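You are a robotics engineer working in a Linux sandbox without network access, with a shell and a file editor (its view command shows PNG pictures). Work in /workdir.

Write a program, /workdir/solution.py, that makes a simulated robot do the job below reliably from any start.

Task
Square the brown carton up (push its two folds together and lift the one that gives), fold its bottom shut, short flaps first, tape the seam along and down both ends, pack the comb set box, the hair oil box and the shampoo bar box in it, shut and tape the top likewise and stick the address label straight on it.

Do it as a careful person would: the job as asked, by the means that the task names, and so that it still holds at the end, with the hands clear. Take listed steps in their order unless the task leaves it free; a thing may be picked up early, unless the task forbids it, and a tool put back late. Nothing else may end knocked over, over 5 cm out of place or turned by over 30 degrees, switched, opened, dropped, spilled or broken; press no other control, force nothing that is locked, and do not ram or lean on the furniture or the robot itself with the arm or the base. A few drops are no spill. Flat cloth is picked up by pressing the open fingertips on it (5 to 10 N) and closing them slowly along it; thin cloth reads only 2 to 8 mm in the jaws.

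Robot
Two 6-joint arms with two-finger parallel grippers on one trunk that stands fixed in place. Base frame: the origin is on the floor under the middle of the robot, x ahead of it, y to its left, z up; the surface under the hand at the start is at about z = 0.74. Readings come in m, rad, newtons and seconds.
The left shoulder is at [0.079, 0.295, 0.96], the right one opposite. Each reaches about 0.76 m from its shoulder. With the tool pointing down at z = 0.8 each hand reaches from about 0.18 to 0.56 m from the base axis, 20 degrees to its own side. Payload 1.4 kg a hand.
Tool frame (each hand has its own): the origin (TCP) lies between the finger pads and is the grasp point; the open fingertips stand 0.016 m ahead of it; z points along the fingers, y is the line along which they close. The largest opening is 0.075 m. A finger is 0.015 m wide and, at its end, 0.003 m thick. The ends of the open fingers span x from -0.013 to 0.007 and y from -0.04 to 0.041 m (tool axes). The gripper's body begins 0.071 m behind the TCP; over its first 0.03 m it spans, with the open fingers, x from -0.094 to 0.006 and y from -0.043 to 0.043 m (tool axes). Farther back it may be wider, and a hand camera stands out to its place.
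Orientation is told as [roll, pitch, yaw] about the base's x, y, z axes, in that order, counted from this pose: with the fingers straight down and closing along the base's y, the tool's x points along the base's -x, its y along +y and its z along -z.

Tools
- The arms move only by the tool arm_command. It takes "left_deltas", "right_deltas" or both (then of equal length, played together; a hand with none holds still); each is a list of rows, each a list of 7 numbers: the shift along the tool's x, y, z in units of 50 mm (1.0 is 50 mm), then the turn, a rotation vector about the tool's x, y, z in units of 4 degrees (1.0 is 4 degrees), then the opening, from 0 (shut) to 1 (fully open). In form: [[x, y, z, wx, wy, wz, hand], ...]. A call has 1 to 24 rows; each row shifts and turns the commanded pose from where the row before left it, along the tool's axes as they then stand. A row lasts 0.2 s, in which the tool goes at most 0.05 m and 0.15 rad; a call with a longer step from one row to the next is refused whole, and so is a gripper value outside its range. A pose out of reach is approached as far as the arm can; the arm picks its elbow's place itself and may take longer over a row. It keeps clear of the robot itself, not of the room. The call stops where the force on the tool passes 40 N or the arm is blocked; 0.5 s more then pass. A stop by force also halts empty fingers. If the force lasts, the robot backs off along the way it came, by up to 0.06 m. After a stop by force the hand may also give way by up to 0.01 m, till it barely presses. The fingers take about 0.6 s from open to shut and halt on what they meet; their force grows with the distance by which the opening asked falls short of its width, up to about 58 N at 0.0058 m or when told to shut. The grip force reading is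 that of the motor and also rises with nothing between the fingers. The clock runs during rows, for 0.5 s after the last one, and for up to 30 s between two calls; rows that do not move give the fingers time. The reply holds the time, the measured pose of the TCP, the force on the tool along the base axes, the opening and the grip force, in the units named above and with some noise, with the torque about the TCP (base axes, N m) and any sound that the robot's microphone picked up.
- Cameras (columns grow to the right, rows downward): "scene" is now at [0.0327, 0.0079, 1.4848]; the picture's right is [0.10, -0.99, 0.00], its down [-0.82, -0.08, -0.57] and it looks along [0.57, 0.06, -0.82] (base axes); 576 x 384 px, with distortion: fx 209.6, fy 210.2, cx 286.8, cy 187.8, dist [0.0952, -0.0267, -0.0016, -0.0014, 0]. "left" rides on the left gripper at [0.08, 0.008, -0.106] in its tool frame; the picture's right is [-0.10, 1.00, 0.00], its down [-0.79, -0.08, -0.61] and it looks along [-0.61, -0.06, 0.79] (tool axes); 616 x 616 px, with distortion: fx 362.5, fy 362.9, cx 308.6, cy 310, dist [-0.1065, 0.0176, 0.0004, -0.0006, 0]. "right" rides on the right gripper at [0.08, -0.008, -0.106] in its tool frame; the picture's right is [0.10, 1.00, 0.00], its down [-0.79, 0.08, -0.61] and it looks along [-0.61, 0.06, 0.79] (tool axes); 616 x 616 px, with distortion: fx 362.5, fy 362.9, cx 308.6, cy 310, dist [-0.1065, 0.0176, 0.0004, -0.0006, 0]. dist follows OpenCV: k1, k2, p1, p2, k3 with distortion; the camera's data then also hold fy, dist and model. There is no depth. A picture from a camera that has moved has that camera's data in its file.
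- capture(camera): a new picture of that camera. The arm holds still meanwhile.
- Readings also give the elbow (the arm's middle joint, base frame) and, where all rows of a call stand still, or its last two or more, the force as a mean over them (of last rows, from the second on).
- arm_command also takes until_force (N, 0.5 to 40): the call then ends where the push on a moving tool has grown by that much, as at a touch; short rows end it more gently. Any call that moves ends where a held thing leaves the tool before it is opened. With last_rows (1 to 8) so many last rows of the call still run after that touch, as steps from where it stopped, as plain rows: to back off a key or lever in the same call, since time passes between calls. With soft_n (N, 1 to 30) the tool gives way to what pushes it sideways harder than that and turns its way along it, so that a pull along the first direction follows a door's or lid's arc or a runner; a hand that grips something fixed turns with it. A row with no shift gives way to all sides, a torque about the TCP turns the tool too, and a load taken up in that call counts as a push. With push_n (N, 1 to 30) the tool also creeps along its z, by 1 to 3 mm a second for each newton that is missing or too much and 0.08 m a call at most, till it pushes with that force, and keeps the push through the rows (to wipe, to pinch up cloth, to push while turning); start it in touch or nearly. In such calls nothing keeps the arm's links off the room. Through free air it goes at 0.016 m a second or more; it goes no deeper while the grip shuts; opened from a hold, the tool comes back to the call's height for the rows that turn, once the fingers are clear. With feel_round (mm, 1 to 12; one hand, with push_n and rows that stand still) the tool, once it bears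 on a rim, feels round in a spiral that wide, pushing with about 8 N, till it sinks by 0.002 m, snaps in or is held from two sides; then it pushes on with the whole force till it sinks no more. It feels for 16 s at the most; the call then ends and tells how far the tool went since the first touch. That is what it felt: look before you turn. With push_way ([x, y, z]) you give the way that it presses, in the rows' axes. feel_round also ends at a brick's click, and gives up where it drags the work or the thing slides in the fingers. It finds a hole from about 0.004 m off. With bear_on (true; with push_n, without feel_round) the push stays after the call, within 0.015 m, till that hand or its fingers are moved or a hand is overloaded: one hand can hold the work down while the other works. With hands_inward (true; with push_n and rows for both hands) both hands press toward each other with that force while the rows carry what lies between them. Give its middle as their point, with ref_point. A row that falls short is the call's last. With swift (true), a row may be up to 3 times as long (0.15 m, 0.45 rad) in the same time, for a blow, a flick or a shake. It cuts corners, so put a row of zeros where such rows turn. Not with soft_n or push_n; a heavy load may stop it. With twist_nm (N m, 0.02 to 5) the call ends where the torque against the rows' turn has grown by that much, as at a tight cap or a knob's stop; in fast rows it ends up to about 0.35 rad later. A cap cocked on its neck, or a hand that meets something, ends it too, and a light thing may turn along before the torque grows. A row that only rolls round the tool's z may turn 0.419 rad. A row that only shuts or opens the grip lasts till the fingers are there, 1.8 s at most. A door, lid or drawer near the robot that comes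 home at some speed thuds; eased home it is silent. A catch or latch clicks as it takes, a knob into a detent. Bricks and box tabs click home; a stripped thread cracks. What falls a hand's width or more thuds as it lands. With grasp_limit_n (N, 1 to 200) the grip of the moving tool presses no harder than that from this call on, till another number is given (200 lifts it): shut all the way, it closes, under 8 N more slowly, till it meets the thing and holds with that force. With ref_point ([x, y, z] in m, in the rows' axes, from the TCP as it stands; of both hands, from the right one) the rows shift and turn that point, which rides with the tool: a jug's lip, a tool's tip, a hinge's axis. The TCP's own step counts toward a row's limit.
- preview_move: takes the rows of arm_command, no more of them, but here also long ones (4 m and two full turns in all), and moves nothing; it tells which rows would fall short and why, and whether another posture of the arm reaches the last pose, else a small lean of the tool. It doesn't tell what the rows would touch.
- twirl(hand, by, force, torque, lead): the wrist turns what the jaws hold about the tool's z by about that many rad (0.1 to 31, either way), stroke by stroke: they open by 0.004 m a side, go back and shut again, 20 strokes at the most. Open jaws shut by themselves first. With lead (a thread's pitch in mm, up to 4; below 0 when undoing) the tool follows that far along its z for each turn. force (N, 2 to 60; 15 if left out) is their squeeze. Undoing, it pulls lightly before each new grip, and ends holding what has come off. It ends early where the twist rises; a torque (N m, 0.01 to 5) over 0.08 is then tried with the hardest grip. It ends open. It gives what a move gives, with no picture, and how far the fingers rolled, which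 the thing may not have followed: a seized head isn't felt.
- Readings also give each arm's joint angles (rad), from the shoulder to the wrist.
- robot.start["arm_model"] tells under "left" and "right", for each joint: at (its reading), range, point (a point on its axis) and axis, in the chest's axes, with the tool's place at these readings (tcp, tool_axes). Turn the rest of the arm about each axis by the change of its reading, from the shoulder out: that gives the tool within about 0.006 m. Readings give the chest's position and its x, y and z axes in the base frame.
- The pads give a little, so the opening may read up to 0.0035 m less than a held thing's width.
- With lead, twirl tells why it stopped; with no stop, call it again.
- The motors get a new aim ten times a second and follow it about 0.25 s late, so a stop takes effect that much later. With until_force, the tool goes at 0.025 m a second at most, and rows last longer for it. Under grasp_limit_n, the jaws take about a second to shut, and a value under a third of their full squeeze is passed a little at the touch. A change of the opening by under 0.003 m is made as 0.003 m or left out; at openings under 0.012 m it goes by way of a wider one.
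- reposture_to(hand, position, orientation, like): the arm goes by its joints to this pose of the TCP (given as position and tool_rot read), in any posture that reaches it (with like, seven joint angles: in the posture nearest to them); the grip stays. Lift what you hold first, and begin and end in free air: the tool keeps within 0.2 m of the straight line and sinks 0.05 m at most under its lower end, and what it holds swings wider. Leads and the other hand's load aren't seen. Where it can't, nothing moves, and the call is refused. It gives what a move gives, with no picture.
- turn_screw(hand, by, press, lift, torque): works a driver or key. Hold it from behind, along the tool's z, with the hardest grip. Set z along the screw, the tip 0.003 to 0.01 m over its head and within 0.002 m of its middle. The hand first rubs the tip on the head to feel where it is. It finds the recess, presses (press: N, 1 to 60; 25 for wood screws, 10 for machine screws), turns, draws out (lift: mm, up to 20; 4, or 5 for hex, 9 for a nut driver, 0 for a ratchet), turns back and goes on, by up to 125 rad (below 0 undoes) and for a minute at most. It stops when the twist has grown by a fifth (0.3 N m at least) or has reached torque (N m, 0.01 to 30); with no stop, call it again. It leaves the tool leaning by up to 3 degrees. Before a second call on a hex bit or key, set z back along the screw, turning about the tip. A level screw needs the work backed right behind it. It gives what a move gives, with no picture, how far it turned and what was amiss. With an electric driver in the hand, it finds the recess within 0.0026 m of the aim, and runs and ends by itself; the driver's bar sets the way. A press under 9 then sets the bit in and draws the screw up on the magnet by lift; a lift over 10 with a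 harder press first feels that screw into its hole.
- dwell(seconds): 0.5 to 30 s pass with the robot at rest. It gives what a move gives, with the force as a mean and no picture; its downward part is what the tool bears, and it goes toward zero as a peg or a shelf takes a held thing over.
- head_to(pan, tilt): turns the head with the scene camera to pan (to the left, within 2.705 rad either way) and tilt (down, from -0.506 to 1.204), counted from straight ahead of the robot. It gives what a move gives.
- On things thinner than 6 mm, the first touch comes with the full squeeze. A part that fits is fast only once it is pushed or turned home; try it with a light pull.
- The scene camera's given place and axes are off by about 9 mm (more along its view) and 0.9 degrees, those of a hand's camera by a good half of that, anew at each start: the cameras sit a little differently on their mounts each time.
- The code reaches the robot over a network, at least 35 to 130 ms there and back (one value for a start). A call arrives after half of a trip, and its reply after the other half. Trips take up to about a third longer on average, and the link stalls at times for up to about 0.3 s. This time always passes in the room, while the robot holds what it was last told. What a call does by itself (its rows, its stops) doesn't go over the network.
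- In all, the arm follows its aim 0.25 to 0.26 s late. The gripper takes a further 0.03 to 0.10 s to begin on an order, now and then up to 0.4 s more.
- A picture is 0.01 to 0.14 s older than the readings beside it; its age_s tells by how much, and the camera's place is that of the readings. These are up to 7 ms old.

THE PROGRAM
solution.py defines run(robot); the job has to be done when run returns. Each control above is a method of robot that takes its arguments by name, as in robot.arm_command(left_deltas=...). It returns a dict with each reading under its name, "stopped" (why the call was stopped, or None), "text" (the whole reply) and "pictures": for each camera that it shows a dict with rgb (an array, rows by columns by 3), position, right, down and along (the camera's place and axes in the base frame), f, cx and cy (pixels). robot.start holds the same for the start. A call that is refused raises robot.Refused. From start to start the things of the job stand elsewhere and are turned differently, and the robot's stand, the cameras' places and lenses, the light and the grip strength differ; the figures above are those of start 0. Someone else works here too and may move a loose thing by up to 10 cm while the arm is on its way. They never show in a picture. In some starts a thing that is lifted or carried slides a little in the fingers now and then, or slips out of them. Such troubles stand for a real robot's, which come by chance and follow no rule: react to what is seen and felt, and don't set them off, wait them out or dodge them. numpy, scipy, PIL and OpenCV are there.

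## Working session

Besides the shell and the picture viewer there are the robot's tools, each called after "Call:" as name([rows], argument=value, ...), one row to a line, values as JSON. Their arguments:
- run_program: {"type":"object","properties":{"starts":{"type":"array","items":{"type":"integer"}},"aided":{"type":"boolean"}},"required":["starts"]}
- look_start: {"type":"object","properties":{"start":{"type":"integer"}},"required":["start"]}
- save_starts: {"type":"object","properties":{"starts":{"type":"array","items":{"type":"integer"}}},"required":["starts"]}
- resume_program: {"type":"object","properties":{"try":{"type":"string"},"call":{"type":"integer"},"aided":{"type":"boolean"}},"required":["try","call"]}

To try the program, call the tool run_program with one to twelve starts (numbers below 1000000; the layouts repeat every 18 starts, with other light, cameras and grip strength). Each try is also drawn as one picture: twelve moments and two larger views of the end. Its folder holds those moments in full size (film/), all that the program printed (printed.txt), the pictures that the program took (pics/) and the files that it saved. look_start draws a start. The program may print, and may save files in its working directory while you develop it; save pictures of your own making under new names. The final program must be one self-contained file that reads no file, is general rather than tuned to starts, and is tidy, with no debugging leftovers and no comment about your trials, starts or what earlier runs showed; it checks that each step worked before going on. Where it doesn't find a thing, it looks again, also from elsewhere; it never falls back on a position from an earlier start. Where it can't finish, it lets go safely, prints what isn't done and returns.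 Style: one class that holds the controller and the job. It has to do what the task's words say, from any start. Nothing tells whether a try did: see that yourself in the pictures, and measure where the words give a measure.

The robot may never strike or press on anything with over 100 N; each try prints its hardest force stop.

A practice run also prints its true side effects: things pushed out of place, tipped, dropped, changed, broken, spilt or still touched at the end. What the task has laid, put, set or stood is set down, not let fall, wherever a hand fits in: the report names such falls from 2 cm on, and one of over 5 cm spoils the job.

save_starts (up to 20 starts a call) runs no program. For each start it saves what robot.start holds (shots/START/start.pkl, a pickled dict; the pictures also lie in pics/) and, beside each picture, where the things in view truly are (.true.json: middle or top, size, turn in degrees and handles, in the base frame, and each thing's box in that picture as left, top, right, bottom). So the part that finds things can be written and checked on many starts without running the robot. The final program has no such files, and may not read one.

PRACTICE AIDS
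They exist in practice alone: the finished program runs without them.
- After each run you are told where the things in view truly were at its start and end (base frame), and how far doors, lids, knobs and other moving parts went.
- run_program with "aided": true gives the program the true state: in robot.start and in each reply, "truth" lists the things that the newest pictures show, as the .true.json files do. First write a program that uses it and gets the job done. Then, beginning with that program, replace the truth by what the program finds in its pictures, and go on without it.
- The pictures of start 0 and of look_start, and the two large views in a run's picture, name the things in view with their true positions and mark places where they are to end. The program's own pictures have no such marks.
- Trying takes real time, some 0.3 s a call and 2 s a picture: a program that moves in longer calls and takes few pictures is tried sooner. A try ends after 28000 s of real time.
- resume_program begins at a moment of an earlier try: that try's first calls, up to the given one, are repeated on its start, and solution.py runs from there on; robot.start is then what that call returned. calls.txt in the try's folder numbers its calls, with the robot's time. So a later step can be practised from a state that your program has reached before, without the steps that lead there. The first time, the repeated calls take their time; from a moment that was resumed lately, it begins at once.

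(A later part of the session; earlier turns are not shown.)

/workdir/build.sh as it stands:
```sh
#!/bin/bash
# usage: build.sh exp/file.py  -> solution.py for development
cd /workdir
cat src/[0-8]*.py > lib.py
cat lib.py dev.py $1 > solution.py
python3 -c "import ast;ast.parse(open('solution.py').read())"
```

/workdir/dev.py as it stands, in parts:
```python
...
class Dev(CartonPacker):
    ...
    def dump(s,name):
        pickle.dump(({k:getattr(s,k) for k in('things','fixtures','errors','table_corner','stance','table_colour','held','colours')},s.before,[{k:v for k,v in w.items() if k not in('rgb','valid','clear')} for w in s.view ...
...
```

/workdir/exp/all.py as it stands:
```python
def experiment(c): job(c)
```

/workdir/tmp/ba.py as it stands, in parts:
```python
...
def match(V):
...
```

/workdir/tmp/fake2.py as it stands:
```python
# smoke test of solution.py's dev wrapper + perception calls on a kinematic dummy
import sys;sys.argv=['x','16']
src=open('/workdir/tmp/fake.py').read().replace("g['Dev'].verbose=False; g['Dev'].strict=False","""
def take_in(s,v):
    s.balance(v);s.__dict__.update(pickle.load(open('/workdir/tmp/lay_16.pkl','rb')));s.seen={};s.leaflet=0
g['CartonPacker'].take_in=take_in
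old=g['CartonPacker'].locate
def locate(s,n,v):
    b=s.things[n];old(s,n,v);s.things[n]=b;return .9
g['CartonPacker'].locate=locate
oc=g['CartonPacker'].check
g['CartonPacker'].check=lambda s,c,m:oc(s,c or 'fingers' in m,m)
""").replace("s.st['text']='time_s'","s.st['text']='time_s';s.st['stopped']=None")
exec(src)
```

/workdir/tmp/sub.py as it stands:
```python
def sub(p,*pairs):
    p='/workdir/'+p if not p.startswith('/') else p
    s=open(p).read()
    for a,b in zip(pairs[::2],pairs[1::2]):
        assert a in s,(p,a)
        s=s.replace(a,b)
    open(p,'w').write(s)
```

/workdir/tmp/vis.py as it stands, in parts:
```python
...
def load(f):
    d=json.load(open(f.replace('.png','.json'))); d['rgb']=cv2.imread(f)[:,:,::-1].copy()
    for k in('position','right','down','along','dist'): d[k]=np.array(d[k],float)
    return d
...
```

```bash
cd /workdir
for n in 0 3 10 14; do python3 - <<E
import pickle
d=pickle.load(open('runs/069_start$n/mark_0.pkl','rb'));pickle.dump({k:d[k] for k in('things','fixtures','errors','table_corner')},open('tmp/lay_$n.pkl','wb'))
E
done
cat > l.sh <<'E'
#!/bin/bash
# l.sh run [from to]: log without / with per-move detail
f=/workdir/runs/$1/log.txt
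if [ -z "$2" ]; then grep -v '^       \.' $f | cut -c1-${W:-200}; else awk -v a=$2 -v b=$3 'match($0,/#[0-9]+/){n=substr($0,RSTART+1,RLENGTH-1)+0} n>=a&&n<=b' $f | sed 's/^ *//' | cut -c1-${W:-200}; fi
E
chmod +x l.sh; ./l.sh 069_start14; ./l.sh 069_start3
```

```text
{'carton': 0.95, 'gun': 0.83, 'label': 0.94, 'comb set box': 0.9, 'hair oil box': 0.8, 'shampoo bar box': 0.95} [ 0.39  0.7  -0.13  0.  ] ['feeder', 'table', 'wall', 'leaflet', 'cloth 4']
=== MARK 0 at call 61 t=54 cpu=37
 DO #61 lift_fold(0.009,) 0.00 along=-0.00788 tilt=24.6 lean=27.7 pitch=47.7 swing=15.9 
    glance #67 p36 carton q [0.86] [ 0.485 -0.066] -20.7 [2. 0. 0. 0. 0.] TRUE W=2  off [-3. -0.] 0.3 tilt 0
  SEE #83 p39 carton q [0.8] [ 0.493 -0.063] -20.0 [38.  0.  0.  0.  0.] TRUE W=38  off [-5.  2.] 0.0 tilt 0
 DO #83 overfold(131,) 0.10 along=-0.00753 tilt=55.3 lean=18.4 pitch=48.2 swing=18 
    glance #89 p42 carton q [0.63] [ 0.493 -0.063] -20.0 [38.  0.  0.  0.  0.] TRUE W=38  off [-5.  2.] 0.0 tilt 0
  SEE #102 p45 carton q [0.78] [ 0.495 -0.062] -20.0 [87.  0.  0.  0.  0.] TRUE W=87 lb=1 off [-2.  2.] 1.0 tilt 0
 DO #102 overfold(136.092,) 0.36 along=-0.01 tilt=55 lean=20 pitch=48 swing=15 carton-hair oil box=0.4@overfold+19
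    glance #108 p48 carton q [0.71] [ 0.495 -0.062] -20.0 [87.  0.  0.  0.  0.] TRUE W=87 lb=1 off [-2.  2.] 1.0 tilt 0
  SEE #120 p51 carton q [0.81] [ 0.5   -0.059] -18.4 [93.  0.  0.  0.  0.] TRUE W=93 lb=1 off [-2.  1.] 0.6 tilt 0
=== MARK 1 at call 120 t=226 cpu=48
 DO #120 stand_up 0.70 x=0.43 y=-0.07 yaw=10 swing=30 carton-leaflet=0.7@stand_up+10
    glance #125 p54 carton q [0.8] [ 0.5   -0.059] -18.4 [93.  0.  0.  0.  0.] TRUE W=93 lb=1 off [-2.  1.] 0.6 tilt 0
  SEE #145 p57 carton q [0.86] [ 0.408 -0.066] 11.7 [92.  0. -1.  1. 26.] TRUE W=92 bb=1 ft=2 lb=1 off [1. 4.] -0.3 tilt 90
=== MARK 2 at call 145 t=262 cpu=49
 DO #145 fold_short_flaps 0.04 
    glance #151 p60 carton q [0.82] [ 0.408 -0.066] 11.7 [92.  0. -1.  1. 26.] TRUE W=92 bb=1 ft=2 lb=1 off [1. 4.] -0.3 tilt 90
  SEE #165 p63 carton q [0.9] [ 0.411 -0.064] 11.6 [88.  1. 97. -3. 97.] TRUE W=88 bb=-1 bt=2 fb=-2 lb=100 rb=98 off [ 1. -1.] 0.6 tilt 90
 DO #165 fold_long_flap('near',) 0.00 tilt=76 
  SEE #185 p66 carton q [0.89] [ 0.416 -0.062] 11.8 [87. 44. 98. -2. 98.] TRUE W=88 bb=-1 bt=2 fb=45 lb=100 rb=98 off [ 1. -1.] 0.8 tilt 90
 DO #185 fold_long_flap('far',) 0.02 tilt=60.6 
  SEE #219 p75 carton q [0.35, 0.2, 0.33, 0.3, 0.29, 0.33] [ 0.416 -0.062] 11.8 [87. 44. 98. 45. 98.] TRUE W=90 bb=28 bt=1 fb=44 ft=-42 lb=100 lt=1 rb=98 off [-26. -24.] -25.2 tilt 89
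FAILED the carton is not to be found
{'carton': 0.94, 'gun': 0.82, 'label': 0.96, 'comb set box': 0.84, 'hair oil box': 0.84, 'shampoo bar box': 0.97} [ 0.34  0.12 -0.64 -2.  ] ['feeder', 'table', 'wall', 'leaflet', 'cloth 4']
=== MARK 0 at call 61 t=54 cpu=36
 DO #61 lift_fold(0.009,) 0.00 along=-0.0236 tilt=25.8 lean=26.7 pitch=46.1 swing=16.1 
    glance #67 p36 carton q [0.88] [ 0.499 -0.045] -14.1 [2. 0. 0. 0. 0.] TRUE W=2  off [-2. -2.] -0.1 tilt 0
  SEE #84 p39 carton q [0.75] [ 0.508 -0.044] -13.8 [40.  0.  0.  0.  0.] TRUE W=40  off [ 0. -2.] 0.2 tilt 0
 DO #84 overfold(131,) 0.00 along=-0.01 tilt=55 lean=20 pitch=48 swing=15 
    glance #90 p42 carton q [0.63] [ 0.508 -0.044] -13.8 [40.  0.  0.  0.  0.] TRUE W=40  off [ 0. -2.] 0.2 tilt 0
  SEE #103 p45 carton q [0.75] [ 0.508 -0.041] -14.4 [88.  0.  0.  0.  0.] TRUE W=89  off [-1.  0.] 0.6 tilt 0
=== MARK 1 at call 103 t=174 cpu=43
 DO #103 stand_up 0.00 x=0.43 y=-0.07 yaw=10 swing=30 
    glance #108 p48 carton q [0.8] [ 0.508 -0.041] -14.4 [88.  0.  0.  0.  0.] TRUE W=89  off [-1.  0.] 0.6 tilt 0
  SEE #125 p51 carton q [0.85] [ 0.415 -0.076] 14.3 [88. -0.  0.  1. 26.] TRUE W=88 bb=2 ft=2 off [ 3. -4.] 0.3 tilt 90
=== MARK 2 at call 125 t=208 cpu=44
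 DO #125 fold_short_flaps 0.04 
    glance #131 p54 carton q [0.73] [ 0.415 -0.076] 14.3 [88. -0.  0.  1. 26.] TRUE W=88 bb=2 ft=2 off [ 3. -4.] 0.3 tilt 90
  SEE #157 p63 carton q [0.4, 0.28, 0.26, 0.25, 0.24, 0.13] [ 0.415 -0.076] 14.3 [88. -0. 96.  1. 96.] TRUE W=86 bb=1 bt=5 fb=-1 lb=54 lt=1 rb=17 rt=-1 off [ 17. -97.] -0.7 tilt 90
FAILED the carton is not to be found
```

```bash
cd /workdir && ls src && wc -l src/*.py
```

```text
00_head.py
10_motion.py
15_travel.py
20_calib.py
25_things.py
30_survey.py
35_look.py
38_plan.py
40_square.py
45_flaps.py
50_tape.py
55_pack.py
60_job.py
  253 src/00_head.py
  210 src/10_motion.py
   58 src/15_travel.py
  126 src/20_calib.py
  245 src/25_things.py
   60 src/30_survey.py
   90 src/35_look.py
  109 src/38_plan.py
  169 src/40_square.py
   77 src/45_flaps.py
  109 src/50_tape.py
  118 src/55_pack.py
  152 src/60_job.py
 1776 total
```

```bash
cd /workdir && cat l.sh && ./l.sh 069_start0 | cut -c1-220
```

```text
#!/bin/bash
# l.sh run [from to]: log without / with per-move detail
f=/workdir/runs/$1/log.txt
if [ -z "$2" ]; then grep -v '^       \.' $f | cut -c1-${W:-200}; else awk -v a=$2 -v b=$3 'match($0,/#[0-9]+/){n=substr($0,RSTART+1,RLENGTH-1)+0} n>=a&&n<=b' $f | sed 's/^ *//' | cut -c1-${W:-200}; fi
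{'carton': 0.94, 'gun': 0.81, 'label': 0.91, 'comb set box': 0.86, 'hair oil box': 0.7, 'shampoo bar box': 0.98} [ 0.47  0.75 -0.21 12.  ] ['feeder', 'table', 'wall', 'leaflet', 'cloth 4']
=== MARK 0 at call 61 t=53 cpu=37
 DO #61 slide_flat 0.12 x=0.496 y=-0.0397 yaw=-6.92 along=-0.033 tilt=10.1 lean=35 
    glance #67 p36 carton q [0.99] [ 0.482 -0.039] 1.1 [2. 0. 0. 0. 0.] TRUE W=2  off [-4. -4.] 0.1 tilt 0
  SEE #80 p39 carton q [0.96] [ 0.5   -0.041] -5.3 [2. 0. 0. 0. 0.] TRUE W=2  off [-3. -2.] -0.3 tilt 0
 DO #80 lift_fold(0.009,) 0.01 along=-0.0464 tilt=24.3 lean=24.5 pitch=46.3 swing=11.1 
    glance #86 p42 carton q [0.88] [ 0.5   -0.041] -5.3 [2. 0. 0. 0. 0.] TRUE W=2  off [-3. -2.] -0.3 tilt 0
  SEE #103 p45 carton q [0.96] [ 0.507 -0.032] -7.6 [2. 0. 0. 0. 0.] TRUE W=2  off [-3. -2.] 0.4 tilt 0
 DO #103 slide_flat 0.01 x=0.492 y=-0.0388 yaw=-6.27 along=-0.02 tilt=13.9 lean=28.5 
    glance #109 p48 carton q [0.86] [ 0.507 -0.032] -7.6 [2. 0. 0. 0. 0.] TRUE W=2  off [-3. -2.] 0.4 tilt 0
  SEE #123 p51 carton q [0.97] [ 0.5   -0.038] -5.6 [1. 0. 0. 0. 0.] TRUE W=2  off [-2. -3.] 0.4 tilt 0
 DO #123 slide_flat 0.02 x=0.494 y=-0.0405 yaw=-6.35 along=-0.0405 tilt=11.5 lean=20.4 
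    glance #129 p54 carton q [0.79] [ 0.5   -0.038] -5.6 [1. 0. 0. 0. 0.] TRUE W=2  off [-2. -3.] 0.4 tilt 0
  SEE #143 p57 carton q [0.97] [ 0.498 -0.045] -5.4 [1. 0. 0. 0. 0.] TRUE W=2  off [-3. -3.] -0.4 tilt 0
 DO #143 lift_fold(0.007,) 0.00 along=-0.046 tilt=23.8 lean=24.7 pitch=45.5 swing=12.2 
    glance #149 p60 carton q [0.88] [ 0.498 -0.045] -5.4 [1. 0. 0. 0. 0.] TRUE W=2  off [-3. -3.] -0.4 tilt 0
  SEE #166 p63 carton q [0.95] [ 0.508 -0.037] -8.8 [2. 0. 0. 0. 0.] TRUE W=2  off [-2. -2.] 0.2 tilt 0
 DO #166 slide_flat 0.03 x=0.491 y=-0.0408 yaw=-5.95 along=-0.0278 tilt=14.4 lean=22.4 
    glance #172 p66 carton q [0.93] [ 0.508 -0.037] -8.8 [2. 0. 0. 0. 0.] TRUE W=2  off [-2. -2.] 0.2 tilt 0
  SEE #186 p69 carton q [0.97] [ 0.498 -0.043] -6.5 [2. 0. 0. 0. 0.] TRUE W=2  off [-3. -2.] 0.5 tilt 0
 DO #186 lift_fold(0.01,) 0.01 along=-0.0419 tilt=24.3 lean=24 pitch=46.2 swing=17.4 
    glance #192 p72 carton q [0.89] [ 0.498 -0.043] -6.5 [2. 0. 0. 0. 0.] TRUE W=2  off [-3. -2.] 0.5 tilt 0
  SEE #209 p75 carton q [0.78] [ 0.5  -0.04] -6.2 [40.  0.  0.  0.  0.] TRUE W=40  off [-3. -1.] -0.2 tilt 0
 DO #209 overfold(131,) 0.27 along=-0.00461 tilt=54.6 lean=19 pitch=47.1 swing=16.4 carton-comb set box=0.2@overfold+19
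    glance #215 p78 carton q [0.71] [ 0.5  -0.04] -6.2 [40.  0.  0.  0.  0.] TRUE W=40  off [-3. -1.] -0.2 tilt 0
  SEE #228 p81 carton q [0.82] [ 0.5   -0.039] -6.3 [84.  0.  0.  0.  0.] TRUE W=85 lb=1 lt=1 off [-3. -1.] -0.3 tilt 0
 DO #228 overfold(139.748,) 2.16 along=-0.01 tilt=55 lean=20 pitch=48 swing=15 carton-feeder=1.1@overfold+19 carton-label=0.8@overfold+19 carton-comb set box=0.3@overfold+19
    glance #234 p84 carton q [0.76] [ 0.5   -0.039] -6.3 [84.  0.  0.  0.  0.] TRUE W=85 lb=1 lt=1 off [-3. -1.] -0.3 tilt 0
  SEE #247 p87 carton q [0.76] [ 0.502 -0.041] -7.1 [93.  0.  0.  0.  0.] TRUE W=93 bb=-1 bt=-1 lb=1 lt=1 off [-3. -2.] -0.1 tilt 0
=== MARK 1 at call 247 t=465 cpu=126
 DO #247 stand_up 0.00 x=0.43 y=-0.07 yaw=10 swing=30 
    glance #253 p90 carton q [0.69] [ 0.502 -0.041] -7.1 [93.  0.  0.  0.  0.] TRUE W=93 bb=-1 bt=-1 lb=1 lt=1 off [-3. -2.] -0.1 tilt 0
  SEE #268 p93 carton q [0.87] [ 0.409 -0.068] 12.2 [92.  0.  0.  0. 51.] TRUE W=92 bb=1 bt=-1 ft=2 lb=1 lt=1 off [0. 1.] 0.2 tilt 90
=== MARK 2 at call 268 t=498 cpu=127
 DO #268 fold_short_flaps 0.04 
    glance #274 p96 carton q [0.8] [ 0.409 -0.068] 12.2 [92.  0.  0.  0. 51.] TRUE W=92 bb=1 bt=-1 ft=2 lb=1 lt=1 off [0. 1.] 0.2 tilt 90
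  SEE #294 p102 carton q [0.34, 0.32, 0.31, 0.72] [0.399 0.018] 8.2 [86. -1. 86. -1. 81.] TRUE W=86 bt=1 fb=-2 lb=40 lt=2 rb=5 off [ 1. -8.] 0.2 tilt 90
 DO #294 slide_standing 0.76 x=0.436 y=-0.0822 yaw=14.2 left=-1.06 right=45.3 carton-comb set box=0.5@slide_standing+8 carton-hair oil box=0.2@slide_standing+8
    glance #300 p105 carton q [0.71] [0.399 0.018] 8.2 [86. -1. 86. -1. 81.] TRUE W=86 bt=1 fb=-2 lb=40 lt=2 rb=5 off [ 1. -8.] 0.2 tilt 90
  SEE #315 p108 carton q [0.8] [ 0.436 -0.08 ] 13.0 [85.  1. 66. -0. 61.] TRUE W=85 bt=1 fb=-2 lb=40 lt=2 rb=5 off [ 2. -9.] 0.0 tilt 90
 DO #315 fold_long_flap('near',) 0.00 tilt=76 
  SEE #342 p114 carton q [0.38, 0.26, 0.42, 0.22] [ 0.457 -0.019] 1.0 [94.  2. 65. -0. 92.] TRUE W=88 bt=1 fb=1 ft=1 lb=40 rb=4 off [  0. -20.] 2.0 tilt 90
 DO #342 slide_standing 0.00 x=0.43 y=-0.07 yaw=15 left=0 right=45 
    glance #348 p117 carton q [0.62] [ 0.457 -0.019] 1.0 [94.  2. 65. -0. 92.] TRUE W=88 bt=1 fb=1 ft=1 lb=40 rb=4 off [  0. -20.] 2.0 tilt 90
  SEE #362 p120 carton q [0.84] [ 0.43  -0.069] 12.4 [87.  2. 38. -2. 91.] TRUE W=87 fb=1 ft=1 lb=40 rb=4 off [ 1. -4.] 0.4 tilt 90
 DO #362 fold_long_flap('near',) 0.00 tilt=76 
   #382 STOP withdraw+4 stopped in row 5 (left hand): the held thing left the tool; the commanded pose is now the measured one [] {'left': 0.186, 'right': 0.002}
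  SEE #382 p120 carton q [] [ 0.43  -0.069] 12.4 [87. 45. 38. -2. 91.] TRUE W=88 bb=-1 fb=2 ft=2 lb=40 lt=-1 rb=3 off [ -4. -77.] 17.4 tilt 95
FAILED the arms were stopped (stopped in row 5 (left hand): the held thing left the tool; the commanded pose is now the measured one)
```

```bash
cd /workdir && wc -c src/*.py dev.py && cat src/00_head.py
```

```text
11503 src/00_head.py
11311 src/10_motion.py
 3269 src/15_travel.py
 7406 src/20_calib.py
14526 src/25_things.py
 3822 src/30_survey.py
 4450 src/35_look.py
 5509 src/38_plan.py
 9406 src/40_square.py
 3960 src/45_flaps.py
 5546 src/50_tape.py
 5786 src/55_pack.py
 6909 src/60_job.py
 5538 dev.py
98941 total
"""Square up, fold, tape, pack and label a brown carton with two arms.

The robot first calibrates its arms and cameras against each other. It knows each thing as a set of boxes, whose
outline it fits to the pictures. Every step is rehearsed on that model, to choose where and how it can be done.
"""
import contextlib
import copy
import functools
import itertools

import cv2
import numpy as np
from scipy.ndimage import binary_dilation, binary_fill_holes
from scipy.sparse import coo_matrix
from scipy.sparse.csgraph import connected_components
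from scipy.spatial.transform import Rotation

X, Y, Z = np.eye(3)
CORNERS = np.array(list(itertools.product((-0.5, 0.5), repeat=3)))
TABLE = 0.74
MAP, CELL = ((-0.15, 1.0), (-0.85, 0.85)), 0.004

# The robot.
HANDS = ("left", "right")
CAMERAS = HANDS + ("scene",)
SIDE = {"left": 1.0, "right": -1.0}
TOOL_DOWN = np.diag([-1.0, 1.0, -1.0])
FULL_OPENING = 0.075
TIP = np.array([-0.002, 0.0, 0.016])
JOINT_LOW = np.array([-2.583, -1.536, 0.035, -1.536, 0.035, -2.059])
JOINT_HIGH = np.array([3.019, 2.059, 3.054, 1.536, 3.107, 2.059])
JOINT_FLEX = np.array([0, 0.0012, 0, 0.0075, 0.016, 0.016])
JOINT_STIFFNESS = np.array([80.0, 80.0, 80.0, 10.0, 10.0, 10.0])
JOINT_FRICTION = np.array([0.004, 0.010, 0.010, 0.007, 0.007, 0.006])
TRUNK = ((-.07, 0, .43), (.46, .86, .866))

# Balls (x, y, z, radius) that fill the arm: a finger, from its pad; the hand, in the tool's frame; the wrist motor.
FINGER_BALLS = np.array([(-.002, .003, .011, .005), (-.008, .007, -.008, .008), (-.030, .007, -.016, .007),
                         (-.006, .011, -.032, .012), (-.055, .012, -.038, .011), (-.005, .014, -.058, .015),
                         (-.045, .014, -.060, .016), (-.080, .014, -.060, .016)])
HAND_BALLS = np.array([(-.070, 0, -.100, .030), (-.020, 0, -.100, .030), (-.044, 0, -.125, .036),
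                       (-.044, 0, -.170, .034), (.035, 0, -.122, .012), (.083, 0, -.118, .021)])
WRIST_BALLS = np.array([(.045, 0, .031), (.080, 0, .033), (.050, .045, .032)])

# How far the true robot may differ from its readings: joint offsets, arm base, camera shift and camera turn.
ARM_SPREAD = [0.01, 0.012, 0.015, 0.04, 0.03, 0.04] + [0.015] * 3 + [0.004, 0.004, 0.008] + [0.006] * 3
ERROR_SPREAD = np.array(ARM_SPREAD * 2 + [0.007, 0.007, 0.012] + [0.01] * 3)

# Joint angles (degrees, the same for both arms) that show the table from all sides, high above the things on it.
REST = (0, -17, 103, 79, 90, 0)
SURVEY = ((12, -36, 154, 27, 67, 59), (-13, -39, 124, 66, 40, 66), (14, 2, 118, 36, 86, 109),
          (30, -13, 88, 72, 75, 79), (23, 24, 95, 54, 87, 64), (42, -8, 117, 60, 106, 30),
          (25, 25, 88, 62, 88, 1), (39, -6, 146, -12, 101, -86), (6, 11, 108, 44, 76, -60),
          (22, 25, 87, 64, 89, -87), (17, 13, 86, 51, 77, -90), (20, -24, 97, 72, 95, -67))

# Places of the left wrist (the right one's are mirrored) from which the hands watch the work.
LOOKOUTS = ((0.22, 0.32, 1.2), (0.33, 0.22, 1.27), (0.30, 0.36, 1.12))

# Colours as (log red/green, log blue/green), counted from the table's.
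COLOURS = {"table": [(0, 0)], "grey": [(-.05, .17)], "brown": [(.165, -.16)], "pink": [(.2, .21)],
           "orange": [(.29, -.42), (.37, -.7), (.42, -1.0)], "yellow": [(.12, -.55), (.19, -.9), (.26, -1.3)],
           "teal": [(-.35, .15), (-.8, .17)], "red": [(.7, .05), (1.1, .03)]}
LOOKS = {"carton": ("brown",), "comb set box": ("teal",), "hair oil box": ("orange",), "shampoo bar box": ("pink",),
         "label": ("white",), "gun": ("red", "orange")}

# The things. The carton's length lies along its seam; its flaps count near, left, far, right.
LENGTH, WIDTH, HEIGHT, FLAP, BOARD = 0.240, 0.170, 0.101, 0.0845, 0.004
ANGLES = {"corner": 6, "near": 7, "left": 8, "far": 9, "right": 10}
BOXES = {"comb set box": (.048, .150, .026), "hair oil box": (.042, .125, .040), "shampoo bar box": (.054, .078, .032)}
LABEL = (.114, .076, .001)
FEEDER = ((.026, 0, -.0378), (.118, .120, .0745))
ROLL, ROLLER, HANDLE = np.array([(.039, .009, .0305), (.142, -.053, .029), (-.087, -.018, .034)])
GUN_BALLS = np.array([(x, y, z, .013) for x, y in ((.142, -.053), (.125, -.03)) for z in (.012, .042)]
                     + [(.038 + .03 * np.cos(a), .008 + .03 * np.sin(a), .027, .028) for a in np.arange(6) * np.pi / 3]
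                     + [(x, -.018, .029, .016) for x in (-.05, -.08, -.11, -.14)])
ON_TABLE = np.array([.01, .01, 0, 0, 0, 5])
LEAFLET = (.420, .285, 18)
GUN_WEIGHT, GUN_CENTRE = 4.2, np.array([.03, -.005, .027])

# The job. A crease springs back to a part of the angle at which it was held; boxes go to the far wall (1), the near
# wall (-1) or between the two; the fingertips reach so deep below a box's top.
SPRING, CLAMP = 0.675, 5.0
WALL = {"comb set box": 1, "hair oil box": -1, "shampoo bar box": 0}
DEPTH = {"comb set box": 0.017, "hair oil box": 0.017, "shampoo bar box": 0.012}
MOST_STRAIN, TRIES = 8.0, 5
STATIONS = {"squaring": (0.47, -0.04, 0), "short flaps": (0.43, -0.07, 10), "long flaps": (0.43, -0.07, 15),
            "taping": (0.415, -0.075, 48), "turning": (0.41, -0.05, 5), "packing": (0.42, -0.04, 5),
            "top flaps": (0.44, -0.11, 13), "gun": (0.47, -0.42, 66)}
CHANGING = ("aim", "opening", "push", "load", "carried", "working_point", "held", "grasp", "things", "stance", "touched")


def unit(v):
    v = np.asarray(v, float)
    return v / np.linalg.norm(v)


def rot(axis, degrees):
    return cv2.Rodrigues(unit(axis) * np.radians(degrees))[0]


def pose(position=(0, 0, 0), rotation=np.eye(3)):
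    frame = np.eye(4)
    frame[:3, :3] = rotation
    frame[:3, 3] = position
    return frame


def on_table(x, y, yaw):
    return pose((x, y, TABLE), rot(Z, yaw))


def yaw_of(frame):
    return np.degrees(np.arctan2(frame[1, 0], frame[0, 0]))


def wrapped(degrees, period=360):
    return (degrees + period / 2) % period - period / 2


def inverse(frame):
    return pose(-frame[:3, :3].T @ frame[:3, 3], frame[:3, :3].T)


def apply(frame, points):
    return np.asarray(points, float) @ frame[:3, :3].T + frame[:3, 3]


def shifted(frame, shift):
    return pose(frame[:3, 3] + np.asarray(shift, float), frame[:3, :3])


def turn_between(a, b):
    """Rotation vector, in the axes of frame a, that turns it into frame b."""
    return Rotation.from_matrix(a[:3, :3].T @ b[:3, :3]).as_rotvec()


def blend(a, b, t):
    return pose(a[:3, 3] + t * (b[:3, 3] - a[:3, 3]), a[:3, :3] @ cv2.Rodrigues(turn_between(a, b) * t)[0])


def tool_axes(fingers, camera_side):
    """Tool rotation with z along `fingers` and x (the camera's side) towards `camera_side`."""
    z = unit(fingers)
    x = unit(np.asarray(camera_side, float) - z * np.dot(z, camera_side))
    return np.column_stack([x, np.cross(z, x), z])


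def down(yaw=0.0, lean=0.0):
    """Fingers down, turned by yaw, their tips leaning away from the camera's side by lean (degrees)."""
    return rot(Z, yaw) @ rot(Y, -lean) @ TOOL_DOWN


def tip_at(point, rotation):
    """Tool pose that puts the fingertips at a point."""
    return pose(np.asarray(point, float) - rotation @ TIP, rotation)


def touch(frame, point, rotation, force=(0, 0, 0), finger=0):
    """Waypoint with the fingertips at a point of a frame, exerting a force; finger ±1 means one open finger's tip."""
    return frame @ tip_at(point, rotation) @ pose(-0.0385 * finger * Y), frame[:3, :3] @ force


def solids(boxes):
    """Frames and sizes of a list of boxes, as two arrays."""
    return np.array([b[0] for b in boxes]).reshape(-1, 4, 4), np.array([b[1] for b in boxes], float).reshape(-1, 3)


def distances(points, frames, sizes):
    """Distance of each point from each box (negative inside)."""
    beyond = np.abs(np.einsum("mji,nmj->nmi", frames[:, :3, :3], points[:, None] - frames[:, :3, 3])) - sizes / 2
    return np.linalg.norm(np.maximum(beyond, 0), axis=2) + np.minimum(beyond.max(axis=2), 0)


def first_hit(origin, lines, frames, sizes):
    """How far each line runs from its origin before it meets one of the boxes."""
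    start = np.einsum("mji,...mj->...mi", frames[:, :3, :3], origin[..., None, :] - frames[:, :3, 3])
    along = (lines @ frames[:, :3, :3]).transpose(1, 0, 2) + 1e-12
    a, b = (-sizes / 2 - start) / along, (sizes / 2 - start) / along
    enter, leave = np.minimum(a, b).max(2), np.maximum(a, b).min(2)
    return np.where((enter <= leave) & (enter > 0), enter, np.inf).min(1, initial=np.inf)


def edge_points(sizes, step):
    """Points along the edges of boxes: the box of each, its place in that box and the edge's direction."""
    found = []
    for index, size in enumerate(sizes):
        for axis in np.flatnonzero(size > 0.008):
            count = int(size[axis] / step) + 1
            grid = [(np.arange(count) + 0.5) / count - 0.5 if i == axis else (-0.5, 0.5) for i in range(3)]
            found += [(index, *(size * p), axis) for p in itertools.product(*grid)]
    found = np.array(found)
    return found[:, 0].astype(int), found[:, 1:4], np.eye(3)[found[:, 4].astype(int)]


def placed(frames, points):
    """Each point moved by its own frame."""
    return np.einsum("nij,nj->ni", frames[:, :3, :3], points) + frames[:, :3, 3]


def newton_step(residuals, x, nudge=1e-4):
    """One Gauss-Newton step towards the least squares of a function."""
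    here = residuals(x)
    slopes = np.column_stack([(residuals(x + nudge * e) - here) / nudge for e in np.eye(len(x))])
    return -np.linalg.solve(slopes.T @ slopes, slopes.T @ here)


def minimise(cost, start, low, high, enough=-np.inf, finest=0.03):
    """Pattern search within bounds; cost(x, best) may give up as soon as it is past the best so far."""
    chance, x, best, stride = np.random.default_rng(0), start, cost(start, np.inf), 0.32
    while stride > finest and best > enough:
        before, axes = best, np.eye(len(x))
        for way in np.vstack([axes, -axes, chance.normal(size=(2 * len(x), len(x))) / 2]):
            trial = np.clip(x + stride * (high - low) * way, low, high)
            value = cost(trial, best) if best > enough and np.any(trial != x) else best
            if value < best:
                x, best = trial, value
        if before - best < 0.02 * abs(before) + 0.01:
            stride /= 2
    return x, best


class Failed(Exception):
    """A step of the job could not be done."""


class CartonPacker:
    def __init__(self, robot):
        self.robot = robot
        self.state = robot.start
        self.chest = np.array(self.state["chest position"], float)
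        self.command = {h: self.reading(h) for h in HANDS}
        self.aim = dict(self.command)
        self.opening = {h: self.width(h) for h in HANDS}
        self.push = {h: np.zeros(3) for h in HANDS}
        self.drag = {h: np.zeros(6) for h in HANDS}
        self.errors = self.split_errors(np.zeros(len(ERROR_SPREAD)))
        self.mount = {h: inverse(self.command[h]) @ self.given_frame(self.state["pictures"][h]) for h in HANDS}
        self.table_colour = {}
        self.working_point = {h: TIP for h in HANDS}
        self.load = {h: (0.0, TIP) for h in HANDS}
        self.carried = {h: np.zeros((0, 4)) for h in HANDS}
        self.things = {}
        self.colours = dict(LOOKS)
        self.fixtures = {}
        self.table_corner = None
        self.stance = "lying"
        self.held = {h: None for h in HANDS}
        self.grasp = {h: np.eye(4) for h in HANDS}
        self.gun_home = None
        self.sounds = ""
        self.touched = ()
        self.rehearsing = False
        self.strains, self.tolerated = {}, np.inf
```

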